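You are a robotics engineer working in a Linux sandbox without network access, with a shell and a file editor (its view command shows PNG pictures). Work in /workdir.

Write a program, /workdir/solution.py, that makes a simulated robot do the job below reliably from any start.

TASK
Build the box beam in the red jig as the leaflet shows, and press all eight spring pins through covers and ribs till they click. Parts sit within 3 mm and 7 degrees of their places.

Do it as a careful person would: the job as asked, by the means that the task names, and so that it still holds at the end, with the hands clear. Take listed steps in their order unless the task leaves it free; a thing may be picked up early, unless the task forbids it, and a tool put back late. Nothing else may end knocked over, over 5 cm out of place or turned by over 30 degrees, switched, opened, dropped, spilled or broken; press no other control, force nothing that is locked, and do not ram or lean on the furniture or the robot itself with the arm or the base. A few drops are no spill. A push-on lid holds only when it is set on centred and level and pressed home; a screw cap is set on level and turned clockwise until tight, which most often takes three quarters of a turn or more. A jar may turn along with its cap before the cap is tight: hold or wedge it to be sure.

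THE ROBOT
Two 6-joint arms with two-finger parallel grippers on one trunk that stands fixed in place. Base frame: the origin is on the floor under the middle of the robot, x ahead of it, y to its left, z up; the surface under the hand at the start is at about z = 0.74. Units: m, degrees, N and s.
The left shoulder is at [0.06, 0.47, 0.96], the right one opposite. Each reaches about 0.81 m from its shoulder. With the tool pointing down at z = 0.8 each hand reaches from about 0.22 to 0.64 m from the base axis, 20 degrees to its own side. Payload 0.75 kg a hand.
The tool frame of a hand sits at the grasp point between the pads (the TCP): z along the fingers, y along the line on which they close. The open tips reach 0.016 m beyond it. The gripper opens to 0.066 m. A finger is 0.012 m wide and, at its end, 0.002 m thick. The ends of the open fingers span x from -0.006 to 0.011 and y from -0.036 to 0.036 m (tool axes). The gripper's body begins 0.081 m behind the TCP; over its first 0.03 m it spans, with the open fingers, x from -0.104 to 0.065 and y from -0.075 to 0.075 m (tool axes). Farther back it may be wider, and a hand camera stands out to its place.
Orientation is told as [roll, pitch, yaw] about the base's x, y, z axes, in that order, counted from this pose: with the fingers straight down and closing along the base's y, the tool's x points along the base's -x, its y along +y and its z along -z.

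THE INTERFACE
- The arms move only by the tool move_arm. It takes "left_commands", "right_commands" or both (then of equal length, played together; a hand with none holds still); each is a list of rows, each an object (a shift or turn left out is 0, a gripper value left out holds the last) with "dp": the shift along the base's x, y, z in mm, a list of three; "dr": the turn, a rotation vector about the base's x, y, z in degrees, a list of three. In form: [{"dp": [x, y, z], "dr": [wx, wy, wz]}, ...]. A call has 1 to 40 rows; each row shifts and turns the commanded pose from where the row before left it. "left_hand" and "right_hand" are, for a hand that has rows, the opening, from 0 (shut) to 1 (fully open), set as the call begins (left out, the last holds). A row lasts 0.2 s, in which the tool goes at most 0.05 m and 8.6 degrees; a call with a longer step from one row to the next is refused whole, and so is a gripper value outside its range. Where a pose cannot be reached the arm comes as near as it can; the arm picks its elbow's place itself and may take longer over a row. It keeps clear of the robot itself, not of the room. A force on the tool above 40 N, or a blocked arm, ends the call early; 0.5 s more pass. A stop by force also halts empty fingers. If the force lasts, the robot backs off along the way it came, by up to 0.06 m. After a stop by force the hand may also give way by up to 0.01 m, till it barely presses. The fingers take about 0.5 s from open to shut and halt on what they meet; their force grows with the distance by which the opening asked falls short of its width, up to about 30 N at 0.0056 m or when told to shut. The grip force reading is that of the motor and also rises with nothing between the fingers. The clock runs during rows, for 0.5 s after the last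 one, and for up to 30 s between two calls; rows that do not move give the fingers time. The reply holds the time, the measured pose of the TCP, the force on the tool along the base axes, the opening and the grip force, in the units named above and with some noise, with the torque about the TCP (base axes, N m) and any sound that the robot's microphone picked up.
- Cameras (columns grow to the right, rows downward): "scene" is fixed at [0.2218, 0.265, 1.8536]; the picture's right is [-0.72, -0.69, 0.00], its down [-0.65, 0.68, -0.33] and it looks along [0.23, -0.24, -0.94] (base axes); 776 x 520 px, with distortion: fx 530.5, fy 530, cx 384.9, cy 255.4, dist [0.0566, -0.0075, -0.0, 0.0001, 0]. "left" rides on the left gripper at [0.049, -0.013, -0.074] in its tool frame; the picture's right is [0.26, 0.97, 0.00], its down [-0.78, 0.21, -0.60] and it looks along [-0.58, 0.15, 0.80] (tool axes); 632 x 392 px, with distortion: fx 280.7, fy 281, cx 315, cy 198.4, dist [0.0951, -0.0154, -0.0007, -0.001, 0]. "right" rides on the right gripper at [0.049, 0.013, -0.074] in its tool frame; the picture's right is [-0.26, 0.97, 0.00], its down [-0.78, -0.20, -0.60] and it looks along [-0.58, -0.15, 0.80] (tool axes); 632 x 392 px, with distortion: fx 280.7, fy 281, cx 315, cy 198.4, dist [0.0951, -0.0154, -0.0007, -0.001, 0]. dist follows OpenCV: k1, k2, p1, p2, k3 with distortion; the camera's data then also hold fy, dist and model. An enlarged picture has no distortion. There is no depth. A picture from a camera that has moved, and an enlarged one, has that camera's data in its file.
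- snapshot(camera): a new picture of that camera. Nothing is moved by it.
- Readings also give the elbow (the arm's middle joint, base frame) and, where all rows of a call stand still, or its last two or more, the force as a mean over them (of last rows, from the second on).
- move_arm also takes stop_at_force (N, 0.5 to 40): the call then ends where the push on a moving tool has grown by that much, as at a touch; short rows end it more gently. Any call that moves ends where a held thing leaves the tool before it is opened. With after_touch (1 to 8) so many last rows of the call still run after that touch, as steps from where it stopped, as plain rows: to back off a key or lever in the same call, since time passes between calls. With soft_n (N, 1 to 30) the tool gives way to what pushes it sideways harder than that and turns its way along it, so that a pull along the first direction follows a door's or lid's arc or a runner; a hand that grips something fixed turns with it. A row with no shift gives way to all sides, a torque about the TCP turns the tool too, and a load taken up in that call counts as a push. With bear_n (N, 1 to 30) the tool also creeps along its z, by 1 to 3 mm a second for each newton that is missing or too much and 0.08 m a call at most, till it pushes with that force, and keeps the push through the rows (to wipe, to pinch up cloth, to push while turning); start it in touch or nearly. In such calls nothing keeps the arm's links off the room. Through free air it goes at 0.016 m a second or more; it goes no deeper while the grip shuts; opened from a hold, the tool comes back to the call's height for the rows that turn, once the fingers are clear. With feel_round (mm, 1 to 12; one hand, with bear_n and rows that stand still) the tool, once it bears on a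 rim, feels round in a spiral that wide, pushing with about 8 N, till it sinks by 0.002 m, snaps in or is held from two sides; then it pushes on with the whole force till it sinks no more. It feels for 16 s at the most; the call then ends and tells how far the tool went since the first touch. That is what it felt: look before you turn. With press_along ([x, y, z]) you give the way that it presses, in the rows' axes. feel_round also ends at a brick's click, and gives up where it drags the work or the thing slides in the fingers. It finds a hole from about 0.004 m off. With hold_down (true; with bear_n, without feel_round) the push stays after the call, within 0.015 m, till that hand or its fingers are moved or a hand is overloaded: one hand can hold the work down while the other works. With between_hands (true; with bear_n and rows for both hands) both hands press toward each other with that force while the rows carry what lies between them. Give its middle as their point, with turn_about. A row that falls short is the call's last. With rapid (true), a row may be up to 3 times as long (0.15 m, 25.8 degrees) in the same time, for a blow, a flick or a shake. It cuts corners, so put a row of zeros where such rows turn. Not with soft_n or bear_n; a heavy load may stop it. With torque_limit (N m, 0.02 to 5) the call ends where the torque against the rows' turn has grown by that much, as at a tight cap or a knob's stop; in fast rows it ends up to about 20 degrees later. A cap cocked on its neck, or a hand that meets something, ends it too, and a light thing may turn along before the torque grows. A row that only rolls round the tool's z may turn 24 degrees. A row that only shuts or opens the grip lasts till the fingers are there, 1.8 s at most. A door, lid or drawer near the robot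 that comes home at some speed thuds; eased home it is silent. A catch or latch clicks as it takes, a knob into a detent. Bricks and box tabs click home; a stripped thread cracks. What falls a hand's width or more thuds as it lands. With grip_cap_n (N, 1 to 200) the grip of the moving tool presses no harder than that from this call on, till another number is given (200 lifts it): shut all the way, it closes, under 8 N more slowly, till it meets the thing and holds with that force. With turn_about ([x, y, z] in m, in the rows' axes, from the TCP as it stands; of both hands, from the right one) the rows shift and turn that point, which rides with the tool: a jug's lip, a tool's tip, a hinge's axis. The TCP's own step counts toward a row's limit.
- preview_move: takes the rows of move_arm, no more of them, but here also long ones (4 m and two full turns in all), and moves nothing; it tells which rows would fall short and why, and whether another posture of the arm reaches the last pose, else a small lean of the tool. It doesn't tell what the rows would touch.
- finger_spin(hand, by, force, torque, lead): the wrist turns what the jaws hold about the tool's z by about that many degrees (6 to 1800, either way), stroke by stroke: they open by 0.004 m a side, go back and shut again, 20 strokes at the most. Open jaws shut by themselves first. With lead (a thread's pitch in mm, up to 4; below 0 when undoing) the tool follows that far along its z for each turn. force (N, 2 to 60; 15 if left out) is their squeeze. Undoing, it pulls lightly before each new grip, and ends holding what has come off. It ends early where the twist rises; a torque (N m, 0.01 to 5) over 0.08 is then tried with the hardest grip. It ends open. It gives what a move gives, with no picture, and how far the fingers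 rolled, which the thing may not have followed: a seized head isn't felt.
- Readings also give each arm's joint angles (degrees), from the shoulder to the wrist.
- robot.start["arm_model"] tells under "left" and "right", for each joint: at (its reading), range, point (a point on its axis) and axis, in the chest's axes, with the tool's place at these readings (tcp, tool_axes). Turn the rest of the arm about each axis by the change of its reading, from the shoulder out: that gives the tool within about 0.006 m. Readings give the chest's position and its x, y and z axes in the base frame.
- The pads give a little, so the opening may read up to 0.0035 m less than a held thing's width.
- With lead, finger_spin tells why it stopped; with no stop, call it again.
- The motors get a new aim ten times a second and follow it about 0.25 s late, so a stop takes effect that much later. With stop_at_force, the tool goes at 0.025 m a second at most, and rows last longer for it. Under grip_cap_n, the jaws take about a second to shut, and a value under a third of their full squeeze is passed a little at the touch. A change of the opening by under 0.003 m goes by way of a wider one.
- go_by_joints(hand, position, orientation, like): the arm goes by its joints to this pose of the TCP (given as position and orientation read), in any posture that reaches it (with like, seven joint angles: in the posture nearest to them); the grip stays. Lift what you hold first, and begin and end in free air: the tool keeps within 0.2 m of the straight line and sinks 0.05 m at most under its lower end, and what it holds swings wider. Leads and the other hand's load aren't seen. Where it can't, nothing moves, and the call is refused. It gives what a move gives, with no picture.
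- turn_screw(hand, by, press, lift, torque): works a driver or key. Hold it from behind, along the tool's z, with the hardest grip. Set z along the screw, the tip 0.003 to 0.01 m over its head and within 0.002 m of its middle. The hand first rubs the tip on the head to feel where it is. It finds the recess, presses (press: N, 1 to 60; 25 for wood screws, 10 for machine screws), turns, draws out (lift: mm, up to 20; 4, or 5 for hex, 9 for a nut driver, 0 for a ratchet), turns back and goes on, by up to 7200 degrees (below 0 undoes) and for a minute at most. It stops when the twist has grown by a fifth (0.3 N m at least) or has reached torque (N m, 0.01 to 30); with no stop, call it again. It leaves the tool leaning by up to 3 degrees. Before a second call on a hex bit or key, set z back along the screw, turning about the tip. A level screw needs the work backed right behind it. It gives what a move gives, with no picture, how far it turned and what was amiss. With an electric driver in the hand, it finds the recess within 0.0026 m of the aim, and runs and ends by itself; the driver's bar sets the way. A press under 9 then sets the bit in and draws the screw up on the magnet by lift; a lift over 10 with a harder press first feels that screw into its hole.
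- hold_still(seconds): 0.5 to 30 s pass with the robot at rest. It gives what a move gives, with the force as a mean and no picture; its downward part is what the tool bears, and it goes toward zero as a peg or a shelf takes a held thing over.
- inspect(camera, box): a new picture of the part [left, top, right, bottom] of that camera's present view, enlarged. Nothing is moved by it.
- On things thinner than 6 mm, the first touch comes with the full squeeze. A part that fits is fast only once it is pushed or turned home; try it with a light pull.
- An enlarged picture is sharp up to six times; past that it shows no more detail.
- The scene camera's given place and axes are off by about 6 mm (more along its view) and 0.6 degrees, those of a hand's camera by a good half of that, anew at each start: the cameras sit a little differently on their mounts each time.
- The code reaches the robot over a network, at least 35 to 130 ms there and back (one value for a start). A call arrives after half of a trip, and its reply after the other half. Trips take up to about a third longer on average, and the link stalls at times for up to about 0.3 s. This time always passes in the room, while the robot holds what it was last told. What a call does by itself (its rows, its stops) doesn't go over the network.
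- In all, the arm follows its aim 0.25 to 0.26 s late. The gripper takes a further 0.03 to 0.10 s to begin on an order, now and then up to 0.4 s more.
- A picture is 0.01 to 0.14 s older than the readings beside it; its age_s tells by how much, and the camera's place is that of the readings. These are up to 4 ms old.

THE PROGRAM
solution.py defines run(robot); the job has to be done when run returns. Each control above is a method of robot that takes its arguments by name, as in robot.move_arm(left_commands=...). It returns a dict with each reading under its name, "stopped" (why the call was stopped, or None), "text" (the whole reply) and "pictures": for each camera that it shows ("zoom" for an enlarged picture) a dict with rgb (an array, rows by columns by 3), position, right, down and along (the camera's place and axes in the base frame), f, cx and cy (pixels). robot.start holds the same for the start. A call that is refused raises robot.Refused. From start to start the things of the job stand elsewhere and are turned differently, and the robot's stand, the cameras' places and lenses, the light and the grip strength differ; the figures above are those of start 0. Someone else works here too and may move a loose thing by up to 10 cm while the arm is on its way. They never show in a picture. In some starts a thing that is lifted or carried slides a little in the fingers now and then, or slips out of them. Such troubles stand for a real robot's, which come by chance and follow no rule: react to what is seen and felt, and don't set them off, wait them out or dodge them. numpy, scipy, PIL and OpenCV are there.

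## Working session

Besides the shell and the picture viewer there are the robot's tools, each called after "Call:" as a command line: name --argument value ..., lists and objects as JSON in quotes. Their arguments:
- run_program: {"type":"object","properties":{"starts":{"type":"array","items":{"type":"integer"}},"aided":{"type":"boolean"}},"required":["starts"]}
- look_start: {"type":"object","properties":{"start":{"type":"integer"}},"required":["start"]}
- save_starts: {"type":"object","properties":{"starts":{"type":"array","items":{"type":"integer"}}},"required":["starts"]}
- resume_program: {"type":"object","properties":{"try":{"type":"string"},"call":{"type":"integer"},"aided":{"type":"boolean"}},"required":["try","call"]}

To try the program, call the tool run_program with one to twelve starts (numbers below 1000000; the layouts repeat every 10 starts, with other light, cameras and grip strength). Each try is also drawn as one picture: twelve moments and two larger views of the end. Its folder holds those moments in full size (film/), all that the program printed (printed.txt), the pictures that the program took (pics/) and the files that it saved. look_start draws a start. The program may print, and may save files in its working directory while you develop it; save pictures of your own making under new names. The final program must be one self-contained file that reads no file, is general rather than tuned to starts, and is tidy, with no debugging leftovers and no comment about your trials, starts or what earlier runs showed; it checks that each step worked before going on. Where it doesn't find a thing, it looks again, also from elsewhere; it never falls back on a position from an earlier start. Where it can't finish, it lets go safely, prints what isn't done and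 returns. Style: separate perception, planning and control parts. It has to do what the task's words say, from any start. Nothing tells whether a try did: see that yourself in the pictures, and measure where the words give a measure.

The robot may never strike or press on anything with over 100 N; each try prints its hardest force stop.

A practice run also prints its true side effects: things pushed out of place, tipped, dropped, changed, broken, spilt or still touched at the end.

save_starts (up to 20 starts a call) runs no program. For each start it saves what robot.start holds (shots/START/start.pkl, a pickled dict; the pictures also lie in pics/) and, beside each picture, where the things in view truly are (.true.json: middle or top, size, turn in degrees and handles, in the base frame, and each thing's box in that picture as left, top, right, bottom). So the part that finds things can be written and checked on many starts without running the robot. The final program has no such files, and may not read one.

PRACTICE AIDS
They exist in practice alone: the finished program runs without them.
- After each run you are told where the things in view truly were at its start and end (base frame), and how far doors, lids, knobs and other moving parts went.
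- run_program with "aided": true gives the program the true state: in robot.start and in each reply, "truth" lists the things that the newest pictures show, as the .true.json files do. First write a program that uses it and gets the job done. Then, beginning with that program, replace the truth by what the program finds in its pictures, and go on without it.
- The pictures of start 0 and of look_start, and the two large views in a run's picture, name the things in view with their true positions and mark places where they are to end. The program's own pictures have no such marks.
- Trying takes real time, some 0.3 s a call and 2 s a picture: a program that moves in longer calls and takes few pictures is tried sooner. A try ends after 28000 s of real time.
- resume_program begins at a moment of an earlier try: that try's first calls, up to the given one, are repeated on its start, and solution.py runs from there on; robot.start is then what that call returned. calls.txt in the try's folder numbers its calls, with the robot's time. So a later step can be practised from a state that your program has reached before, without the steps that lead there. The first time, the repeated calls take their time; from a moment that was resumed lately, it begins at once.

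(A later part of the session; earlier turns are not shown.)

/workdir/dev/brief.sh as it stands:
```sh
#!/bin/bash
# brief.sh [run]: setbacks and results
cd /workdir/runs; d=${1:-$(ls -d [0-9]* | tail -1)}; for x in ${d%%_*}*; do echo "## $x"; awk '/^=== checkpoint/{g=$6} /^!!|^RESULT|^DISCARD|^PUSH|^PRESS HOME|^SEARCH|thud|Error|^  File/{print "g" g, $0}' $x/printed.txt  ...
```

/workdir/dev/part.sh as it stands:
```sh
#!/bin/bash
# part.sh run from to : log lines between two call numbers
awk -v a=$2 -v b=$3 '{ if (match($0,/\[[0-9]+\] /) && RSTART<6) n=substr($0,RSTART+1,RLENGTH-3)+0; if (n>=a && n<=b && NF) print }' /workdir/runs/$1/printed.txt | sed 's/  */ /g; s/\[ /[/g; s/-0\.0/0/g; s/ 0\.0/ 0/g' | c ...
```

Call:
run_program --starts '[600,610,620,630,640,605,615,625,608,618,609,606]' --aided true

```text
start 600: the program ran to its end; ended at 288 s after 131 calls; force stops 0; side effects: none; picture: runs/059_start600/film.png
truly, at the start (base frame, m): notched channel middle [0.418, 0.064, 0.763], turned -90.0 degrees; flanged rib middle [0.489, 0.151, 0.759], turned -4.0 degrees; flanged rib middle [0.442, 0.263, 0.759], turned -121.0 degrees; flanged rib middle [0.501, 0.557, 0.759], turned -164.0 degrees; flanged rib middle [0.336, 0.299, 0.759], turned 74.0 degrees; baffle plate middle [0.595, 0.43, 0.779], turned -90.0 degrees; baffle plate middle [0.595, 0.39, 0.779], turned -90.0 degrees; baffle plate middle [0.595, 0.35, 0.779], turned -90.0 degrees; hat cover middle [0.352, -0.183, 0.748], turned -13.0 degrees; hat cover middle [0.468, -0.162, 0.748], turned -97.0 degrees; spring pin middle [0.413, -0.269, 0.746], turned -16.0 degrees; spring pin middle [0.327, 0.208, 0.746], turned 57.0 degrees; spring pin middle [0.601, -0.31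, 0.746], turned 121.0 degrees; spring pin middle [0.369, -0.1, 0.746], turned -81.0 degrees; spring pin middle [0.478, -0.28, 0.746], turned -67.0 degrees; spring pin middle [0.474, 0.043, 0.746], turned 170.0 degrees
truly, at the end (base frame, m): notched channel middle [0.418, 0.064, 0.763], turned -90.0 degrees; flanged rib middle [0.489, 0.151, 0.759], turned -4.0 degrees; flanged rib middle [0.442, 0.263, 0.759], turned -121.0 degrees; flanged rib middle [0.501, 0.557, 0.759], turned -164.0 degrees; flanged rib middle [0.336, 0.299, 0.759], turned 74.0 degrees; baffle plate middle [0.595, 0.43, 0.779], turned -90.0 degrees; baffle plate middle [0.595, 0.39, 0.779], turned -90.0 degrees; baffle plate middle [0.595, 0.35, 0.779], turned -90.0 degrees; hat cover middle [0.352, -0.183, 0.748], turned -13.0 degrees; hat cover middle [0.468, -0.162, 0.748], turned -97.0 degrees; spring pin middle [0.413, -0.269, 0.746], turned -16.0 degrees; spring pin middle [0.327, 0.208, 0.746], turned 57.0 degrees; spring pin middle [0.601, -0.31, 0.746], turned 121.0 degrees; spring pin middle [0.369, -0.1, 0.746], turned -81.0 degrees; spring pin middle [0.478, -0.28, 0.746], turned -67.0 degrees; spring pin middle [0.474, 0.043, 0.746], turned 170.0 degrees

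start 610: the program ran to its end; ended at 224 s after 98 calls; force stops 0; side effects: none; picture: runs/059_start610/film.png
truly, at the start (base frame, m): notched channel middle [0.418, 0.064, 0.763], turned -90.0 degrees; flanged rib middle [0.489, 0.151, 0.759], turned -4.0 degrees; flanged rib middle [0.442, 0.263, 0.759], turned -121.0 degrees; flanged rib middle [0.501, 0.557, 0.759], turned -164.0 degrees; flanged rib middle [0.336, 0.299, 0.759], turned 74.0 degrees; baffle plate middle [0.595, 0.43, 0.779], turned -90.0 degrees; baffle plate middle [0.595, 0.39, 0.779], turned -90.0 degrees; baffle plate middle [0.595, 0.35, 0.779], turned -90.0 degrees; hat cover middle [0.352, -0.183, 0.748], turned -13.0 degrees; hat cover middle [0.468, -0.162, 0.748], turned -97.0 degrees; spring pin middle [0.413, -0.269, 0.746], turned -16.0 degrees; spring pin middle [0.327, 0.208, 0.746], turned 57.0 degrees; spring pin middle [0.601, -0.31, 0.746], turned 121.0 degrees; spring pin middle [0.369, -0.1, 0.746], turned -81.0 degrees; spring pin middle [0.478, -0.28, 0.746], turned -67.0 degrees; spring pin middle [0.474, 0.043, 0.746], turned 170.0 degrees
truly, at the end (base frame, m): notched channel middle [0.418, 0.064, 0.763], turned -90.0 degrees; flanged rib middle [0.489, 0.151, 0.759], turned -4.0 degrees; flanged rib middle [0.442, 0.263, 0.759], turned -121.0 degrees; flanged rib middle [0.501, 0.557, 0.759], turned -164.0 degrees; flanged rib middle [0.336, 0.299, 0.759], turned 74.0 degrees; baffle plate middle [0.595, 0.43, 0.779], turned -90.0 degrees; baffle plate middle [0.595, 0.39, 0.779], turned -90.0 degrees; baffle plate middle [0.595, 0.35, 0.779], turned -90.0 degrees; hat cover middle [0.352, -0.183, 0.748], turned -13.0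 degrees; hat cover middle [0.468, -0.162, 0.748], turned -97.0 degrees; spring pin middle [0.413, -0.269, 0.746], turned -16.0 degrees; spring pin middle [0.327, 0.208, 0.746], turned 57.0 degrees; spring pin middle [0.601, -0.31, 0.746], turned 121.0 degrees; spring pin middle [0.369, -0.1, 0.746], turned -81.0 degrees; spring pin middle [0.478, -0.28, 0.746], turned -67.0 degrees; spring pin middle [0.474, 0.043, 0.746], turned 170.0 degrees

start 620: the program ran to its end; ended at 302 s after 129 calls; force stops 0; side effects: none; picture: runs/059_start620/film.png
truly, at the start (base frame, m): notched channel middle [0.418, 0.064, 0.763], turned -90.0 degrees; flanged rib middle [0.489, 0.151, 0.759], turned -4.0 degrees; flanged rib middle [0.442, 0.263, 0.759], turned -121.0 degrees; flanged rib middle [0.501, 0.557, 0.759], turned -164.0 degrees; flanged rib middle [0.336, 0.299, 0.759], turned 74.0 degrees; baffle plate middle [0.595, 0.43, 0.779], turned -90.0 degrees; baffle plate middle [0.595, 0.39, 0.779], turned -90.0 degrees; baffle plate middle [0.595, 0.35, 0.779], turned -90.0 degrees; hat cover middle [0.352, -0.183, 0.748], turned -13.0 degrees; hat cover middle [0.468, -0.162, 0.748], turned -97.0 degrees; spring pin middle [0.413, -0.269, 0.746], turned -16.0 degrees; spring pin middle [0.327, 0.208, 0.746], turned 57.0 degrees; spring pin middle [0.601, -0.31, 0.746], turned 121.0 degrees; spring pin middle [0.369, -0.1, 0.746], turned -81.0 degrees; spring pin middle [0.478, -0.28, 0.746], turned -67.0 degrees; spring pin middle [0.474, 0.043, 0.746], turned 170.0 degrees
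truly, at the end (base frame, m): notched channel middle [0.418, 0.064, 0.763], turned -90.0 degrees; flanged rib middle [0.489, 0.151, 0.759], turned -4.0 degrees; flanged rib middle [0.442, 0.263, 0.759], turned -121.0 degrees; flanged rib middle [0.501, 0.557, 0.759], turned -164.0 degrees; flanged rib middle [0.336, 0.299, 0.759], turned 74.0 degrees; baffle plate middle [0.595, 0.43, 0.779], turned -90.0 degrees; baffle plate middle [0.595, 0.39, 0.779], turned -90.0 degrees; baffle plate middle [0.595, 0.35, 0.779], turned -90.0 degrees; hat cover middle [0.352, -0.183, 0.748], turned -13.0 degrees; hat cover middle [0.468, -0.162, 0.748], turned -97.0 degrees; spring pin middle [0.413, -0.269, 0.746], turned -16.0 degrees; spring pin middle [0.327, 0.208, 0.746], turned 57.0 degrees; spring pin middle [0.601, -0.31, 0.746], turned 121.0 degrees; spring pin middle [0.369, -0.1, 0.746], turned -81.0 degrees; spring pin middle [0.478, -0.28, 0.746], turned -67.0 degrees; spring pin middle [0.474, 0.043, 0.746], turned 170.0 degrees

start 630: the program ran to its end; ended at 399 s after 146 calls; force stops 0; side effects: none; picture: runs/059_start630/film.png
truly, at the start (base frame, m): notched channel middle [0.418, 0.064, 0.763], turned -90.0 degrees; flanged rib middle [0.489, 0.151, 0.759], turned -4.0 degrees; flanged rib middle [0.442, 0.263, 0.759], turned -121.0 degrees; flanged rib middle [0.501, 0.557, 0.759], turned -164.0 degrees; flanged rib middle [0.336, 0.299, 0.759], turned 74.0 degrees; baffle plate middle [0.595, 0.43, 0.779], turned -90.0 degrees; baffle plate middle [0.595, 0.39, 0.779], turned -90.0 degrees; baffle plate middle [0.595, 0.35, 0.779], turned -90.0 degrees; hat cover middle [0.352, -0.183, 0.748], turned -13.0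 degrees; hat cover middle [0.468, -0.162, 0.748], turned -97.0 degrees; spring pin middle [0.413, -0.269, 0.746], turned -16.0 degrees; spring pin middle [0.327, 0.208, 0.746], turned 57.0 degrees; spring pin middle [0.601, -0.31, 0.746], turned 121.0 degrees; spring pin middle [0.369, -0.1, 0.746], turned -81.0 degrees; spring pin middle [0.478, -0.28, 0.746], turned -67.0 degrees; spring pin middle [0.474, 0.043, 0.746], turned 170.0 degrees
truly, at the end (base frame, m): notched channel middle [0.418, 0.064, 0.763], turned -90.0 degrees; flanged rib middle [0.489, 0.151, 0.759], turned -4.0 degrees; flanged rib middle [0.442, 0.263, 0.759], turned -121.0 degrees; flanged rib middle [0.501, 0.557, 0.759], turned -164.0 degrees; flanged rib middle [0.336, 0.299, 0.759], turned 74.0 degrees; baffle plate middle [0.595, 0.43, 0.779], turned -90.0 degrees; baffle plate middle [0.595, 0.39, 0.779], turned -90.0 degrees; baffle plate middle [0.595, 0.35, 0.779], turned -90.0 degrees; hat cover middle [0.352, -0.183, 0.748], turned -13.0 degrees; hat cover middle [0.468, -0.162, 0.748], turned -97.0 degrees; spring pin middle [0.413, -0.269, 0.746], turned -16.0 degrees; spring pin middle [0.327, 0.208, 0.746], turned 57.0 degrees; spring pin middle [0.601, -0.31, 0.746], turned 121.0 degrees; spring pin middle [0.369, -0.1, 0.746], turned -81.0 degrees; spring pin middle [0.478, -0.28, 0.746], turned -67.0 degrees; spring pin middle [0.474, 0.043, 0.746], turned 170.0 degrees

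start 640: the program ran to its end; ended at 292 s after 124 calls; force stops 0; side effects: none; picture: runs/059_start640/film.png
truly, at the start (base frame, m): notched channel middle [0.418, 0.064, 0.763], turned -90.0 degrees; flanged rib middle [0.489, 0.151, 0.759], turned -4.0 degrees; flanged rib middle [0.442, 0.263, 0.759], turned -121.0 degrees; flanged rib middle [0.501, 0.557, 0.759], turned -164.0 degrees; flanged rib middle [0.336, 0.299, 0.759], turned 74.0 degrees; baffle plate middle [0.595, 0.43, 0.779], turned -90.0 degrees; baffle plate middle [0.595, 0.39, 0.779], turned -90.0 degrees; baffle plate middle [0.595, 0.35, 0.779], turned -90.0 degrees; hat cover middle [0.352, -0.183, 0.748], turned -13.0 degrees; hat cover middle [0.468, -0.162, 0.748], turned -97.0 degrees; spring pin middle [0.413, -0.269, 0.746], turned -16.0 degrees; spring pin middle [0.327, 0.208, 0.746], turned 57.0 degrees; spring pin middle [0.601, -0.31, 0.746], turned 121.0 degrees; spring pin middle [0.369, -0.1, 0.746], turned -81.0 degrees; spring pin middle [0.478, -0.28, 0.746], turned -67.0 degrees; spring pin middle [0.474, 0.043, 0.746], turned 170.0 degrees
truly, at the end (base frame, m): notched channel middle [0.418, 0.064, 0.763], turned -90.0 degrees; flanged rib middle [0.489, 0.151, 0.759], turned -4.0 degrees; flanged rib middle [0.442, 0.263, 0.759], turned -121.0 degrees; flanged rib middle [0.501, 0.557, 0.759], turned -164.0 degrees; flanged rib middle [0.336, 0.299, 0.759], turned 74.0 degrees; baffle plate middle [0.595, 0.43, 0.779], turned -90.0 degrees; baffle plate middle [0.595, 0.39, 0.779], turned -90.0 degrees; baffle plate middle [0.595, 0.35, 0.779], turned -90.0 degrees; hat cover middle [0.352, -0.183, 0.748], turned -13.0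 degrees; hat cover middle [0.468, -0.162, 0.748], turned -97.0 degrees; spring pin middle [0.413, -0.269, 0.746], turned -16.0 degrees; spring pin middle [0.327, 0.208, 0.746], turned 57.0 degrees; spring pin middle [0.601, -0.31, 0.746], turned 121.0 degrees; spring pin middle [0.369, -0.1, 0.746], turned -81.0 degrees; spring pin middle [0.478, -0.28, 0.746], turned -67.0 degrees; spring pin middle [0.474, 0.043, 0.746], turned 170.0 degrees

start 605: the program ran to its end; ended at 289 s after 120 calls; force stops 0; side effects: none; picture: runs/059_start605/film.png
truly, at the start (base frame, m): notched channel middle [0.378, -0.001, 0.763], turned 94.0 degrees; flanged rib middle [0.364, 0.207, 0.759], turned -17.0 degrees; flanged rib middle [0.375, 0.382, 0.759], turned 89.0 degrees; flanged rib middle [0.458, 0.429, 0.759], turned -146.0 degrees; flanged rib middle [0.666, 0.227, 0.759], turned -126.0 degrees; baffle plate middle [0.545, 0.38, 0.779], turned -90.0 degrees; baffle plate middle [0.545, 0.34, 0.779], turned -90.0 degrees; baffle plate middle [0.545, 0.3, 0.779], turned -90.0 degrees; hat cover middle [0.36, -0.292, 0.748], turned 118.0 degrees; hat cover middle [0.493, -0.366, 0.748], turned -8.0 degrees; spring pin middle [0.627, -0.06, 0.746], turned -172.0 degrees; spring pin middle [0.625, 0.085, 0.746], turned -41.0 degrees; spring pin middle [0.27, 0.052, 0.746], turned 42.0 degrees; spring pin middle [0.407, -0.194, 0.746], turned 87.0 degrees; spring pin middle [0.673, -0.129, 0.746], turned 168.0 degrees; spring pin middle [0.442, -0.119, 0.746], turned -159.0 degrees
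truly, at the end (base frame, m): notched channel middle [0.378, -0.001, 0.763], turned 94.0 degrees; flanged rib middle [0.364, 0.207, 0.759], turned -17.0 degrees; flanged rib middle [0.375, 0.382, 0.759], turned 89.0 degrees; flanged rib middle [0.458, 0.429, 0.759], turned -146.0 degrees; flanged rib middle [0.666, 0.227, 0.759], turned -126.0 degrees; baffle plate middle [0.545, 0.38, 0.779], turned -90.0 degrees; baffle plate middle [0.545, 0.34, 0.779], turned -90.0 degrees; baffle plate middle [0.545, 0.3, 0.779], turned -90.0 degrees; hat cover middle [0.36, -0.292, 0.748], turned 118.0 degrees; hat cover middle [0.493, -0.366, 0.748], turned -8.0 degrees; spring pin middle [0.3, -0.18, 0.746], turned -179.0 degrees; spring pin middle [0.339, 0.311, 0.746], turned 71.0 degrees; spring pin middle [0.27, 0.052, 0.746], turned 42.0 degrees; spring pin middle [0.407, -0.194, 0.746], turned 87.0 degrees; spring pin middle [0.295, 0.155, 0.746], turned -177.0 degrees; spring pin middle [0.442, -0.119, 0.746], turned -159.0 degrees

start 615: the program ran to its end; ended at 344 s after 133 calls; force stops 0; side effects: none; picture: runs/059_start615/film.png
truly, at the start (base frame, m): notched channel middle [0.378, -0.001, 0.763], turned 94.0 degrees; flanged rib middle [0.364, 0.207, 0.759], turned -17.0 degrees; flanged rib middle [0.375, 0.382, 0.759], turned 89.0 degrees; flanged rib middle [0.458, 0.429, 0.759], turned -146.0 degrees; flanged rib middle [0.666, 0.227, 0.759], turned -126.0 degrees; baffle plate middle [0.545, 0.38, 0.779], turned -90.0 degrees; baffle plate middle [0.545, 0.34, 0.779], turned -90.0 degrees; baffle plate middle [0.545, 0.3, 0.779], turned -90.0 degrees; hat cover middle [0.36, -0.292, 0.748], turned 118.0 degrees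; hat cover middle [0.493, -0.366, 0.748], turned -8.0 degrees; spring pin middle [0.627, -0.06, 0.746], turned -172.0 degrees; spring pin middle [0.625, 0.085, 0.746], turned -41.0 degrees; spring pin middle [0.27, 0.052, 0.746], turned 42.0 degrees; spring pin middle [0.407, -0.194, 0.746], turned 87.0 degrees; spring pin middle [0.673, -0.129, 0.746], turned 168.0 degrees; spring pin middle [0.442, -0.119, 0.746], turned -159.0 degrees
truly, at the end (base frame, m): notched channel middle [0.378, -0.001, 0.763], turned 94.0 degrees; flanged rib middle [0.364, 0.207, 0.759], turned -17.0 degrees; flanged rib middle [0.375, 0.382, 0.759], turned 89.0 degrees; flanged rib middle [0.458, 0.429, 0.759], turned -146.0 degrees; flanged rib middle [0.666, 0.227, 0.759], turned -126.0 degrees; baffle plate middle [0.545, 0.38, 0.779], turned -90.0 degrees; baffle plate middle [0.545, 0.34, 0.779], turned -90.0 degrees; baffle plate middle [0.545, 0.3, 0.779], turned -90.0 degrees; hat cover middle [0.36, -0.292, 0.748], turned 118.0 degrees; hat cover middle [0.493, -0.366, 0.748], turned -8.0 degrees; spring pin middle [0.298, -0.177, 0.746], turned -178.0 degrees; spring pin middle [0.339, 0.312, 0.746], turned 72.0 degrees; spring pin middle [0.27, 0.052, 0.746], turned 42.0 degrees; spring pin middle [0.407, -0.194, 0.746], turned 87.0 degrees; spring pin middle [0.341, -0.176, 0.746], turned -143.0 degrees; spring pin middle [0.442, -0.119, 0.746], turned -159.0 degrees

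start 625: the program ran to its end; ended at 313 s after 124 calls; force stops 0; side effects: none; picture: runs/059_start625/film.png
truly, at the start (base frame, m): notched channel middle [0.378, -0.001, 0.763], turned 94.0 degrees; flanged rib middle [0.364, 0.207, 0.759], turned -17.0 degrees; flanged rib middle [0.375, 0.382, 0.759], turned 89.0 degrees; flanged rib middle [0.458, 0.429, 0.759], turned -146.0 degrees; flanged rib middle [0.666, 0.227, 0.759], turned -126.0 degrees; baffle plate middle [0.545, 0.38, 0.779], turned -90.0 degrees; baffle plate middle [0.545, 0.34, 0.779], turned -90.0 degrees; baffle plate middle [0.545, 0.3, 0.779], turned -90.0 degrees; hat cover middle [0.36, -0.292, 0.748], turned 118.0 degrees; hat cover middle [0.493, -0.366, 0.748], turned -8.0 degrees; spring pin middle [0.627, -0.06, 0.746], turned -172.0 degrees; spring pin middle [0.625, 0.085, 0.746], turned -41.0 degrees; spring pin middle [0.27, 0.052, 0.746], turned 42.0 degrees; spring pin middle [0.407, -0.194, 0.746], turned 87.0 degrees; spring pin middle [0.673, -0.129, 0.746], turned 168.0 degrees; spring pin middle [0.442, -0.119, 0.746], turned -159.0 degrees
truly, at the end (base frame, m): notched channel middle [0.378, -0.001, 0.763], turned 94.0 degrees; flanged rib middle [0.364, 0.207, 0.759], turned -17.0 degrees; flanged rib middle [0.375, 0.382, 0.759], turned 89.0 degrees; flanged rib middle [0.458, 0.429, 0.759], turned -146.0 degrees; flanged rib middle [0.666, 0.227, 0.759], turned -126.0 degrees; baffle plate middle [0.545, 0.38, 0.779], turned -90.0 degrees; baffle plate middle [0.545, 0.34, 0.779], turned -90.0 degrees; baffle plate middle [0.545, 0.3, 0.779], turned -90.0 degrees; hat cover middle [0.36, -0.292, 0.748], turned 118.0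 degrees; hat cover middle [0.493, -0.366, 0.748], turned -8.0 degrees; spring pin middle [0.296, -0.177, 0.746], turned -177.0 degrees; spring pin middle [0.273, -0.023, 0.746], turned -171.0 degrees; spring pin middle [0.27, 0.052, 0.746], turned 42.0 degrees; spring pin middle [0.407, -0.194, 0.746], turned 87.0 degrees; spring pin middle [0.272, 0.176, 0.746], turned -180.0 degrees; spring pin middle [0.442, -0.119, 0.746], turned -159.0 degrees

start 608: the program ran to its end; ended at 235 s after 88 calls; force stops 0; side effects: none; picture: runs/059_start608/film.png
truly, at the start (base frame, m): notched channel middle [0.386, 0.0, 0.763], turned -112.0 degrees; flanged rib middle [0.437, 0.316, 0.759], turned 82.0 degrees; flanged rib middle [0.655, 0.202, 0.759], turned -165.0 degrees; flanged rib middle [0.595, 0.433, 0.759], turned -33.0 degrees; flanged rib middle [0.424, 0.249, 0.759], turned 12.0 degrees; baffle plate middle [0.595, 0.33, 0.779], turned -90.0 degrees; baffle plate middle [0.595, 0.29, 0.779], turned -90.0 degrees; baffle plate middle [0.595, 0.25, 0.779], turned -90.0 degrees; hat cover middle [0.34, -0.399, 0.748], turned -93.0 degrees; hat cover middle [0.443, -0.237, 0.748], turned 2.0 degrees; spring pin middle [0.642, -0.052, 0.746], turned -118.0 degrees; spring pin middle [0.516, -0.159, 0.755], turned -3.0 degrees; spring pin middle [0.656, -0.125, 0.746], turned 134.0 degrees; spring pin middle [0.334, -0.28, 0.746], turned -144.0 degrees; spring pin middle [0.496, 0.074, 0.755], turned -82.0 degrees; spring pin middle [0.593, -0.422, 0.746], turned 92.0 degrees
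truly, at the end (base frame, m): notched channel middle [0.386, 0.0, 0.763], turned -112.0 degrees; flanged rib middle [0.437, 0.316, 0.759], turned 82.0 degrees; flanged rib middle [0.655, 0.202, 0.759], turned -165.0 degrees; flanged rib middle [0.595, 0.433, 0.759], turned -33.0 degrees; flanged rib middle [0.424, 0.249, 0.759], turned 12.0 degrees; baffle plate middle [0.595, 0.33, 0.779], turned -90.0 degrees; baffle plate middle [0.595, 0.29, 0.779], turned -90.0 degrees; baffle plate middle [0.595, 0.25, 0.779], turned -90.0 degrees; hat cover middle [0.34, -0.399, 0.748], turned -93.0 degrees; hat cover middle [0.443, -0.237, 0.748], turned 2.0 degrees; spring pin middle [0.348, 0.176, 0.746], turned -38.0 degrees; spring pin middle [0.516, -0.159, 0.755], turned -3.0 degrees; spring pin middle [0.327, 0.089, 0.746], turned -179.0 degrees; spring pin middle [0.334, -0.28, 0.746], turned -144.0 degrees; spring pin middle [0.496, 0.074, 0.755], turned -82.0 degrees; spring pin middle [0.593, -0.422, 0.746], turned 92.0 degrees

start 618: the program ran to its end; ended at 448 s after 220 calls; force stops 0; side effects: none; picture: runs/059_start618/film.png
truly, at the start (base frame, m): notched channel middle [0.386, 0.0, 0.763], turned -112.0 degrees; flanged rib middle [0.437, 0.316, 0.759], turned 82.0 degrees; flanged rib middle [0.655, 0.202, 0.759], turned -165.0 degrees; flanged rib middle [0.595, 0.433, 0.759], turned -33.0 degrees; flanged rib middle [0.424, 0.249, 0.759], turned 12.0 degrees; baffle plate middle [0.595, 0.33, 0.779], turned -90.0 degrees; baffle plate middle [0.595, 0.29, 0.779], turned -90.0 degrees; baffle plate middle [0.595, 0.25, 0.779], turned -90.0 degrees; hat cover middle [0.34, -0.399, 0.748], turned -93.0 degrees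; hat cover middle [0.443, -0.237, 0.748], turned 2.0 degrees; spring pin middle [0.642, -0.052, 0.746], turned -118.0 degrees; spring pin middle [0.516, -0.159, 0.755], turned -3.0 degrees; spring pin middle [0.656, -0.125, 0.746], turned 134.0 degrees; spring pin middle [0.334, -0.28, 0.746], turned -144.0 degrees; spring pin middle [0.496, 0.074, 0.755], turned -82.0 degrees; spring pin middle [0.593, -0.422, 0.746], turned 92.0 degrees
truly, at the end (base frame, m): notched channel middle [0.386, 0.0, 0.763], turned -112.0 degrees; flanged rib middle [0.437, 0.316, 0.759], turned 82.0 degrees; flanged rib middle [0.655, 0.202, 0.759], turned -165.0 degrees; flanged rib middle [0.595, 0.433, 0.759], turned -33.0 degrees; flanged rib middle [0.424, 0.249, 0.759], turned 12.0 degrees; baffle plate middle [0.595, 0.33, 0.779], turned -90.0 degrees; baffle plate middle [0.595, 0.29, 0.779], turned -90.0 degrees; baffle plate middle [0.595, 0.25, 0.779], turned -90.0 degrees; hat cover middle [0.34, -0.399, 0.748], turned -93.0 degrees; hat cover middle [0.443, -0.237, 0.748], turned 2.0 degrees; spring pin middle [0.665, -0.023, 0.746], turned -65.0 degrees; spring pin middle [0.516, -0.159, 0.755], turned -3.0 degrees; spring pin middle [0.325, 0.158, 0.746], turned 161.0 degrees; spring pin middle [0.334, -0.28, 0.746], turned -144.0 degrees; spring pin middle [0.496, 0.074, 0.755], turned -82.0 degrees; spring pin middle [0.593, -0.422, 0.746], turned 92.0 degrees

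start 609: the program ran to its end; ended at 222 s after 99 calls; force stops 0; side effects: none; picture: runs/059_start609/film.png
truly, at the start (base frame, m): notched channel middle [0.43, 0.003, 0.763], turned -91.0 degrees; flanged rib middle [0.335, 0.25, 0.759], turned 172.0 degrees; flanged rib middle [0.551, 0.401, 0.759], turned 100.0 degrees; flanged rib middle [0.708, 0.134, 0.759], turned -164.0 degrees; flanged rib middle [0.438, 0.419, 0.759], turned 165.0 degrees; baffle plate middle [0.595, 0.33, 0.779], turned -90.0 degrees; baffle plate middle [0.595, 0.29, 0.779], turned -90.0 degrees; baffle plate middle [0.595, 0.25, 0.779], turned -90.0 degrees; hat cover middle [0.328, -0.219, 0.748], turned -91.0 degrees; hat cover middle [0.438, -0.237, 0.748], turned 113.0 degrees; spring pin middle [0.65, -0.228, 0.746], turned 49.0 degrees; spring pin middle [0.679, -0.443, 0.746], turned -152.0 degrees; spring pin middle [0.356, -0.377, 0.746], turned -179.0 degrees; spring pin middle [0.648, -0.061, 0.746], turned 153.0 degrees; spring pin middle [0.432, -0.395, 0.746], turned -77.0 degrees; spring pin middle [0.346, 0.046, 0.746], turned -84.0 degrees
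truly, at the end (base frame, m): notched channel middle [0.43, 0.003, 0.763], turned -91.0 degrees; flanged rib middle [0.335, 0.25, 0.759], turned 172.0 degrees; flanged rib middle [0.551, 0.401, 0.759], turned 100.0 degrees; flanged rib middle [0.708, 0.134, 0.759], turned -164.0 degrees; flanged rib middle [0.438, 0.419, 0.759], turned 165.0 degrees; baffle plate middle [0.595, 0.33, 0.779], turned -90.0 degrees; baffle plate middle [0.595, 0.29, 0.779], turned -90.0 degrees; baffle plate middle [0.595, 0.25, 0.779], turned -90.0 degrees; hat cover middle [0.328, -0.219, 0.748], turned -91.0 degrees; hat cover middle [0.438, -0.237, 0.748], turned 113.0 degrees; spring pin middle [0.65, -0.228, 0.746], turned 49.0 degrees; spring pin middle [0.679, -0.443, 0.746], turned -152.0 degrees; spring pin middle [0.356, -0.377, 0.746], turned -179.0 degrees; spring pin middle [0.344, -0.021, 0.746], turned 1.0 degrees; spring pin middle [0.432, -0.395, 0.746], turned -77.0 degrees; spring pin middle [0.346, 0.046, 0.746], turned -84.0 degrees

start 606: the program ran to its end; ended at 248 s after 101 calls; force stops 0; side effects: none; picture: runs/059_start606/film.png
truly, at the start (base frame, m): notched channel middle [0.421, 0.097, 0.763], turned -91.0 degrees; flanged rib middle [0.328, 0.014, 0.759], turned -114.0 degrees; flanged rib middle [0.715, 0.336, 0.759], turned 87.0 degrees; flanged rib middle [0.454, 0.294, 0.759], turned 56.0 degrees; flanged rib middle [0.35, 0.309, 0.759], turned -123.0 degrees; baffle plate middle [0.595, 0.43, 0.779], turned -90.0 degrees; baffle plate middle [0.595, 0.39, 0.779], turned -90.0 degrees; baffle plate middle [0.595, 0.35, 0.779], turned -90.0 degrees; hat cover middle [0.362, -0.21, 0.748], turned 16.0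 degrees; hat cover middle [0.484, -0.269, 0.748], turned -75.0 degrees; spring pin middle [0.628, 0.052, 0.746], turned 158.0 degrees; spring pin middle [0.685, -0.289, 0.746], turned 38.0 degrees; spring pin middle [0.291, -0.113, 0.746], turned -73.0 degrees; spring pin middle [0.461, -0.149, 0.746], turned 20.0 degrees; spring pin middle [0.49, 0.089, 0.746], turned -167.0 degrees; spring pin middle [0.493, -0.092, 0.746], turned 72.0 degrees
truly, at the end (base frame, m): notched channel middle [0.421, 0.097, 0.763], turned -91.0 degrees; flanged rib middle [0.328, 0.014, 0.759], turned -114.0 degrees; flanged rib middle [0.715, 0.336, 0.759], turned 87.0 degrees; flanged rib middle [0.454, 0.294, 0.759], turned 56.0 degrees; flanged rib middle [0.35, 0.309, 0.759], turned -123.0 degrees; baffle plate middle [0.595, 0.43, 0.779], turned -90.0 degrees; baffle plate middle [0.595, 0.39, 0.779], turned -90.0 degrees; baffle plate middle [0.595, 0.35, 0.779], turned -90.0 degrees; hat cover middle [0.362, -0.21, 0.748], turned 16.0 degrees; hat cover middle [0.484, -0.269, 0.748], turned -75.0 degrees; spring pin middle [0.343, 0.396, 0.746], turned -113.0 degrees; spring pin middle [0.685, -0.289, 0.746], turned 38.0 degrees; spring pin middle [0.291, -0.113, 0.746], turned -73.0 degrees; spring pin middle [0.461, -0.149, 0.746], turned 20.0 degrees; spring pin middle [0.49, 0.089, 0.746], turned -167.0 degrees; spring pin middle [0.493, -0.092, 0.746], turned 72.0 degrees
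```

```bash
cd /workdir; ls; ls runs | tail -15; dev/brief.sh 059 | head -120
```

```text
dev
pics
runs
shots
solution.py
src
start0
058_start165
058_start168
058_start175
059_start600
059_start605
059_start606
059_start608
059_start609
059_start610
059_start615
059_start618
059_start620
059_start625
059_start630
059_start640
## 059_start600
g0) PUSH pin [636. 47. 746.] by left t43H way [24. 54. 0.]
g0) PUSH pin [637. 47. 746.] by left t43H way [25. 53. 0.]
g0) PUSH pin [639. -222. 746.] by right t22H way [-3. -39. 0.]
g0) PUSH pin [639. -225. 746.] by right t22H way [-1. -39. 0.]
g0) File "solution.py", line 3218, in run
g0) File "solution.py", line 3058, in fill
g0) File "solution.py", line 3033, in advance
g0) File "solution.py", line 2996, in take
g0) File "solution.py", line 3230, in pu
g0) s.bench.survey(); raise RuntimeError('early end')
g0) RuntimeError: early end
## 059_start605
g0) File "solution.py", line 3218, in run
g0) File "solution.py", line 3058, in fill
g0) File "solution.py", line 3033, in advance
g0) File "solution.py", line 2996, in take
g0) File "solution.py", line 3230, in pu
g0) s.bench.survey(); raise RuntimeError('early end')
g0) RuntimeError: early end
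## 059_start606
g0) PUSH pin [623. 50. 746.] by left t43H way [12. 37. 0.]
g0) PUSH pin [624. 50. 746.] by left t37H way [15. -6. 0.]
g0) File "solution.py", line 3218, in run
g0) File "solution.py", line 3058, in fill
g0) File "solution.py", line 3033, in advance
g0) File "solution.py", line 2996, in take
g0) File "solution.py", line 3230, in pu
g0) s.bench.survey(); raise RuntimeError('early end')
g0) RuntimeError: early end
## 059_start608
g0) File "solution.py", line 3218, in run
g0) File "solution.py", line 3058, in fill
g0) File "solution.py", line 3033, in advance
g0) File "solution.py", line 2996, in take
g0) File "solution.py", line 3230, in pu
g0) s.bench.survey(); raise RuntimeError('early end')
g0) RuntimeError: early end
## 059_start609
g0) !! [53] the pin is not where it was
g0) File "solution.py", line 3218, in run
g0) File "solution.py", line 3058, in fill
g0) File "solution.py", line 3033, in advance
g0) File "solution.py", line 2996, in take
g0) File "solution.py", line 3230, in pu
g0) s.bench.survey(); raise RuntimeError('early end')
g0) RuntimeError: early end
## 059_start610
g0) PUSH pin [636. 47. 747.] by left t43H way [23. 54. 0.]
g0) !! [50] the pin is not where it was
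g0) PUSH pin [639. -224. 746.] by right t22L way [5. -39. 0.]
g0) PUSH pin [638. -226. 746.] by right t22H way [-1. -39. 0.]
g0) File "solution.py", line 3218, in run
g0) File "solution.py", line 3058, in fill
g0) File "solution.py", line 3033, in advance
g0) File "solution.py", line 2996, in take
g0) File "solution.py", line 3230, in pu
g0) s.bench.survey(); raise RuntimeError('early end')
g0) RuntimeError: early end
## 059_start615
g0) !! [55] the right arm's move ended early: stopped in row 7 (right hand): the held thing left the tool
g0) File "solution.py", line 3218, in run
g0) File "solution.py", line 3058, in fill
g0) File "solution.py", line 3033, in advance
g0) File "solution.py", line 2996, in take
g0) File "solution.py", line 3230, in pu
g0) s.bench.survey(); raise RuntimeError('early end')
g0) RuntimeError: early end
## 059_start618
g0) !! [72] the fingers shut to 0 mm on the pin
g0) !! [93] the fingers shut to 6 mm on the pin
g0) !! [94] the right arm's move ended early: stopped in row 8 (right hand): the held thing left the tool
g0) PUSH pin [666. -32. 746.] by right t49L way [16. -1. 0.]
g0) PUSH pin [664. -31. 746.] by right t49L way [16. -1. 0.]
g0) PUSH pin [665. -29. 746.] by right t55L way [15. 6. 0.]
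g0) PUSH pin [663. -29. 746.] by right t55L way [12. 11. 0.]
g0) PUSH pin [665. -25. 746.] by right t49L way [16. -1. 0.]
g0) PUSH pin [662. -25. 746.] by right t55L way [16. -1. 0.]
g0) PUSH pin [665. -25. 746.] by right t49L way [16. -1. 0.]
g0) PUSH pin [663. -25. 746.] by right t49L way [16. -1. 0.]
g0) File "solution.py", line 3218, in run
g0) File "solution.py", line 3058, in fill
g0) File "solution.py", line 3033, in advance
g0) File "solution.py", line 2996, in take
g0) File "solution.py", line 3230, in pu
g0) s.bench.survey(); raise RuntimeError('early end')
g0) RuntimeError: early end
## 059_start620
g0) PUSH pin [636. 47. 746.] by left t43H way [27. 52. 0.]
g0) PUSH pin [636. 47. 746.] by left t43H way [25. 53. 0.]
g0) PUSH pin [638. -225. 746.] by right t22L way [-3. -39. 0.]
g0) PUSH pin [638. -224. 746.] by right t22H way [-2. -39. 0.]
g0) File "solution.py", line 3218, in run
g0) File "solution.py", line 3058, in fill
g0) File "solution.py", line 3033, in advance
g0) File "solution.py", line 2996, in take
g0) File "solution.py", line 3230, in pu
g0) s.bench.survey(); raise RuntimeError('early end')
g0) RuntimeError: early end
## 059_start625
g0) !! [71] the pin is not where it was
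g0) File "solution.py", line 3218, in run
g0) File "solution.py", line 3058, in fill
g0) File "solution.py", line 3033, in advance
g0) File "solution.py", line 2996, in take
g0) File "solution.py", line 3230, in pu
g0) s.bench.survey(); raise RuntimeError('early end')
g0) RuntimeError: early end
## 059_start630
g SEARCH ['rib']
g0) PUSH pin [640. -225. 746.] by right t22H way [-1. -39. 0.]
g0) SEARCH ['rib']
g0) PUSH pin [637. 47. 747.] by left t43H way [24. 54. 0.]
g0) PUSH pin [636. 46. 746.] by left t43H way [25. 54. 0.]
g0) SEARCH ['rib']
g0) SEARCH ['rib']
g0) File "solution.py", line 3218, in run
g0) File "solution.py", line 3058, in fill
g0) File "solution.py", line 3033, in advance
g0) File "solution.py", line 2996, in take
```

```bash
cd /workdir; dev/part.sh 059_start618 45 220 170 | grep -v 'glide\|seen_pl' | head -200
```

```text
 [51] resting_fit 0.56/0.53 n91 d [-1.8 -0.3 -0.3 -0.1 0.1 -0.2] TRUE[-2.4 -3.1 0.1]
 [51] resting_fit 0.33/0.20 n91 d [0.6 -0.2 0.5 0.5 -0.6 -4.4] TRUE[3.1 2.6 0.7]
 [53] step h4 [0.7 -0.8 4.5] rot 0.2
 [54] step h0 [0.1 -0.6 -1.0] rot 0.7
 [55] grip 0 -> 10.6 force 12.4
 [56] grip 0 -> 10.9 force 28.7
 [58] hold #1 0.32/0.23 0.39/0.32 0.45/0.41 d [1.1 1.5 -0.7 0.1 -0.1 -0.1] TRUE[-1.3 -2.7 -1.2]
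SET DOWN [316. 133. 745.] t35L
 [60] hold #0 0.37/0.32 0.39/0.34 0.43/0.31 d [0.0 0 -0.1 0 0 0] TRUE[-1.5 -3.1 2.4]
 [62] step h3 [0.3 -1.6 2.0] rot 1.1
 [63] step h-1 [1.4 1.2 2.1] rot 1.2
 [64] grip 32 -> 31.4 force 0
PICK pin [643. -54. 746.] by right t41L o32 w14 sk[36 -14] cost 10.5 final False
 [67] resting_fit 0.46/0.35 n94 d [-0.9 0.8 -0.4 0 0 -0.6] TRUE[0.1 -1.2 0.2]
 [67] resting_fit 0.30/0.26 n94 d [-0.1 0.9 0.1 0.2 0.4 -0.8] TRUE[-4.6 1.3 0.4]
 [69] step h7 [-0.3 0.9 6.0] rot 0.7
 [70] step h0 [-0.4 0.9 1.8] rot 0.4
 [71] grip 0 -> 0 force 25.3
 [72] grip 32 -> 31.6 force 0.2
!! [72] the fingers shut to 0 mm on the pin
the fingers shut to 0 mm on the pin
SURVEY baf[596 249 779] baf[597 289 779] baf[597 329 779] cha[386 -2 763] rib[438 316 759] rib[597 433 759] rib[657 201 759] rib[425 248 759] cov[338 -401 748] cov[442 -2
PICK pin [654. -29. 746.] by right t44L o26 w14 sk[0 0] cost 6.9 final False
 [89] resting_fit 0.52/0.48 n79 d [-2.4 0.3 -0.2 0.1 -0.1 1.1] TRUE[-1.5 -3.2 0.2]
 [89] resting_fit 0.30/0.25 n75 d [-4.2 -0.8 -0.3 0 0 -2.7] TRUE[-7.3 -8.7 0.2]
 [91] step h4 [0.1 -0.6 2.8] rot 0.3
 [92] step h0 [1.1 -0.3 2.6] rot 0.3
 [93] grip 0 -> 6.5 force 7.1
!! [93] the fingers shut to 6 mm on the pin
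the fingers shut to 6 mm on the pin
 [94] move_arm: stopped in row 8 (right hand): the held thing left the tool; the commanded pose is now the measured one
!! [94] the right arm's move ended early: stopped in row 8 (right hand): the held thing left the tool; the commanded pose is now the measured one
the right arm's move ended early: stopped in row 8 (right hand): the held thing left the tool; the commanded pose is now the measured one
SURVEY baf[596 249 779] baf[597 289 779] baf[597 329 779] cha[386 -2 763] rib[438 316 759] rib[597 433 759] rib[657 201 759] rib[425 248 759] cov[338 -401 748] cov[442 -2
PUSH pin [666. -32. 746.] by right t49L way [16. -1. 0.]
 [112] resting_fit 0.65/0.59 n62 d [-1.9 0.7 -0.5 0.2 -0.6 0.1] TRUE[-1.8 -2.4 0.2]
 [112] resting_fit 0.36/0.23 n65 d [-0.3 -0.9 0.1 0.1 -0.4 -5.0] TRUE[5.1 -0.1 0.5]
PUSH pin [664. -31. 746.] by right t49L way [16. -1. 0.]
 [114] resting_fit 0.66/0.62 n60 d [-0.7 -0.4 -0.3 0.1 -0.3 0.1] TRUE[-2.5 -2.8 0.4]
 [114] resting_fit 0.36/0.22 n64 d [0.1 -2.1 0 0 0 -5.1] TRUE[3.8 -0.5 0.5]
 [116] step h4 [-0.6 0.2 3.2] rot 0.5
 [117] step h0 [0.2 0 -0.7] rot 0.6
 [120] step h0 [-0.9 -0.8 -0.5] rot 0.9
SURVEY baf[596 249 779] baf[597 289 779] baf[597 329 779] cha[386 -2 763] rib[438 316 759] rib[597 433 759] rib[657 201 759] rib[425 248 759] cov[338 -401 748] cov[442 -2
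PUSH pin [665. -29. 746.] by right t55L way [15. 6. 0.]
 [137] resting_fit 0.61/0.56 n61 d [-2.4 0.6 -0.6 0.1 -0.2 -0.2] TRUE[-2.2 -1.8 0]
 [137] resting_fit 0.37/0.24 n63 d [-2.4 0.6 0.2 0.3 -0.7 3.2] TRUE[4.0 -0.7 0.4]
PUSH pin [663. -29. 746.] by right t55L way [12. 11. 0.]
 [139] resting_fit 0.60/0.54 n61 d [0.1 0.3 -0.3 0.1 -0.2 -0.2] TRUE[-2.0 -1.6 0.4]
 [139] resting_fit 0.38/0.27 n64 d [-0.2 -0.1 0 0 -0.1 2.9] TRUE[3.9 -0.7 0.5]
 [141] step h4 [0.4 -0.1 3.1] rot 0.4
 [142] step h0 [0.4 -0.3 -1.0] rot 0.4
 [145] step h0 [0.6 -1.0 -0.1] rot 0.5
SURVEY baf[596 249 779] baf[597 289 779] baf[597 329 779] cha[386 -2 763] rib[438 316 759] rib[597 433 759] rib[657 201 759] rib[425 248 759] cov[338 -401 748] cov[442 -2
PUSH pin [665. -25. 746.] by right t49L way [16. -1. 0.]
 [162] resting_fit 0.63/0.56 n61 d [-2.4 0.5 -0.5 0.1 -0.3 -0.4] TRUE[-2.6 -1.9 0.1]
 [162] resting_fit 0.34/0.24 n64 d [-1.7 0.4 0.1 0.2 -0.6 2.0] TRUE[4.1 -0.5 0.4]
PUSH pin [662. -25. 746.] by right t55L way [16. -1. 0.]
 [164] resting_fit 0.59/0.52 n61 d [-0.2 0.3 -0.3 0.1 -0.2 -0.2] TRUE[-2.7 -1.7 0.4]
 [164] resting_fit 0.36/0.25 n62 d [0.1 0.5 0.3 0.2 -0.5 3.4] TRUE[3.9 -0.5 0.6]
 [166] step h4 [0.4 -0.2 3.1] rot 0.3
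 [167] step h0 [-0.1 0.2 -0.4] rot 0.3
 [170] step h0 [0.0 -1.1 -1.4] rot 0.3
SURVEY baf[596 249 779] baf[597 289 779] baf[597 329 779] cha[386 -2 763] rib[438 316 759] rib[597 433 759] rib[657 201 759] rib[425 248 759] cov[338 -401 748] cov[442 -2
PUSH pin [665. -25. 746.] by right t49L way [16. -1. 0.]
 [187] resting_fit 0.62/0.56 n60 d [-1.7 0.8 -0.4 0.1 -0.2 -0.3] TRUE[-1.9 -1.6 0.2]
 [187] resting_fit 0.38/0.27 n64 d [-1.1 0.7 0.2 0.2 -0.5 1.9] TRUE[4.7 -0.2 0.5]
PUSH pin [663. -25. 746.] by right t49L way [16. -1. 0.]
 [189] resting_fit 0.61/0.56 n61 d [-1.1 -1.7 -0.5 0.1 -0.2 -0.5] TRUE[-2.9 -3.4 0.2]
 [189] resting_fit 0.35/0.25 n65 d [-0.4 -2.0 0.1 0.2 -0.5 1.7] TRUE[3.8 -2.1 0.4]
 [191] step h4 [0.7 -1.1 3.4] rot 0.5
 [192] step h0 [0.7 -0.2 -0.8] rot 0.4
 [195] step h0 [0.7 -0.2 0.4] rot 0.3
SURVEY baf[596 249 779] baf[597 289 779] baf[597 329 779] cha[386 -2 763] rib[438 316 759] rib[597 433 759] rib[657 201 759] rib[425 248 759] cov[338 -401 748] cov[442 -2
SURVEY baf[596 249 779] baf[597 289 779] baf[597 329 779] cha[386 -2 763] rib[438 316 759] rib[597 433 759] rib[657 201 759] rib[425 248 759] cov[338 -401 748] cov[442 -2
Traceback (most recent call last):
 File "solution.py", line 3218, in run
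 if not job.fill(GOALS[k]): break
 ~~~~~~~~^^^^^^^^^^
 File "solution.py", line 3058, in fill
 step()
 ~~~~^^
 File "solution.py", line 3033, in advance
 if not self.take(things):
 ~~~~~~~~~^^^^^^^^
 File "solution.py", line 2996, in take
 self.hands.pick_up(thing, move)
 ~~~~~~~~~~~~~~~~~~^^^^^^^^^^^^^
 File "solution.py", line 3230, in pu
 s.bench.survey(); raise RuntimeError('early end')
 ^^^^^^^^^^^^^^^^^^^^^^^^^^^^^^^
RuntimeError: early end
```

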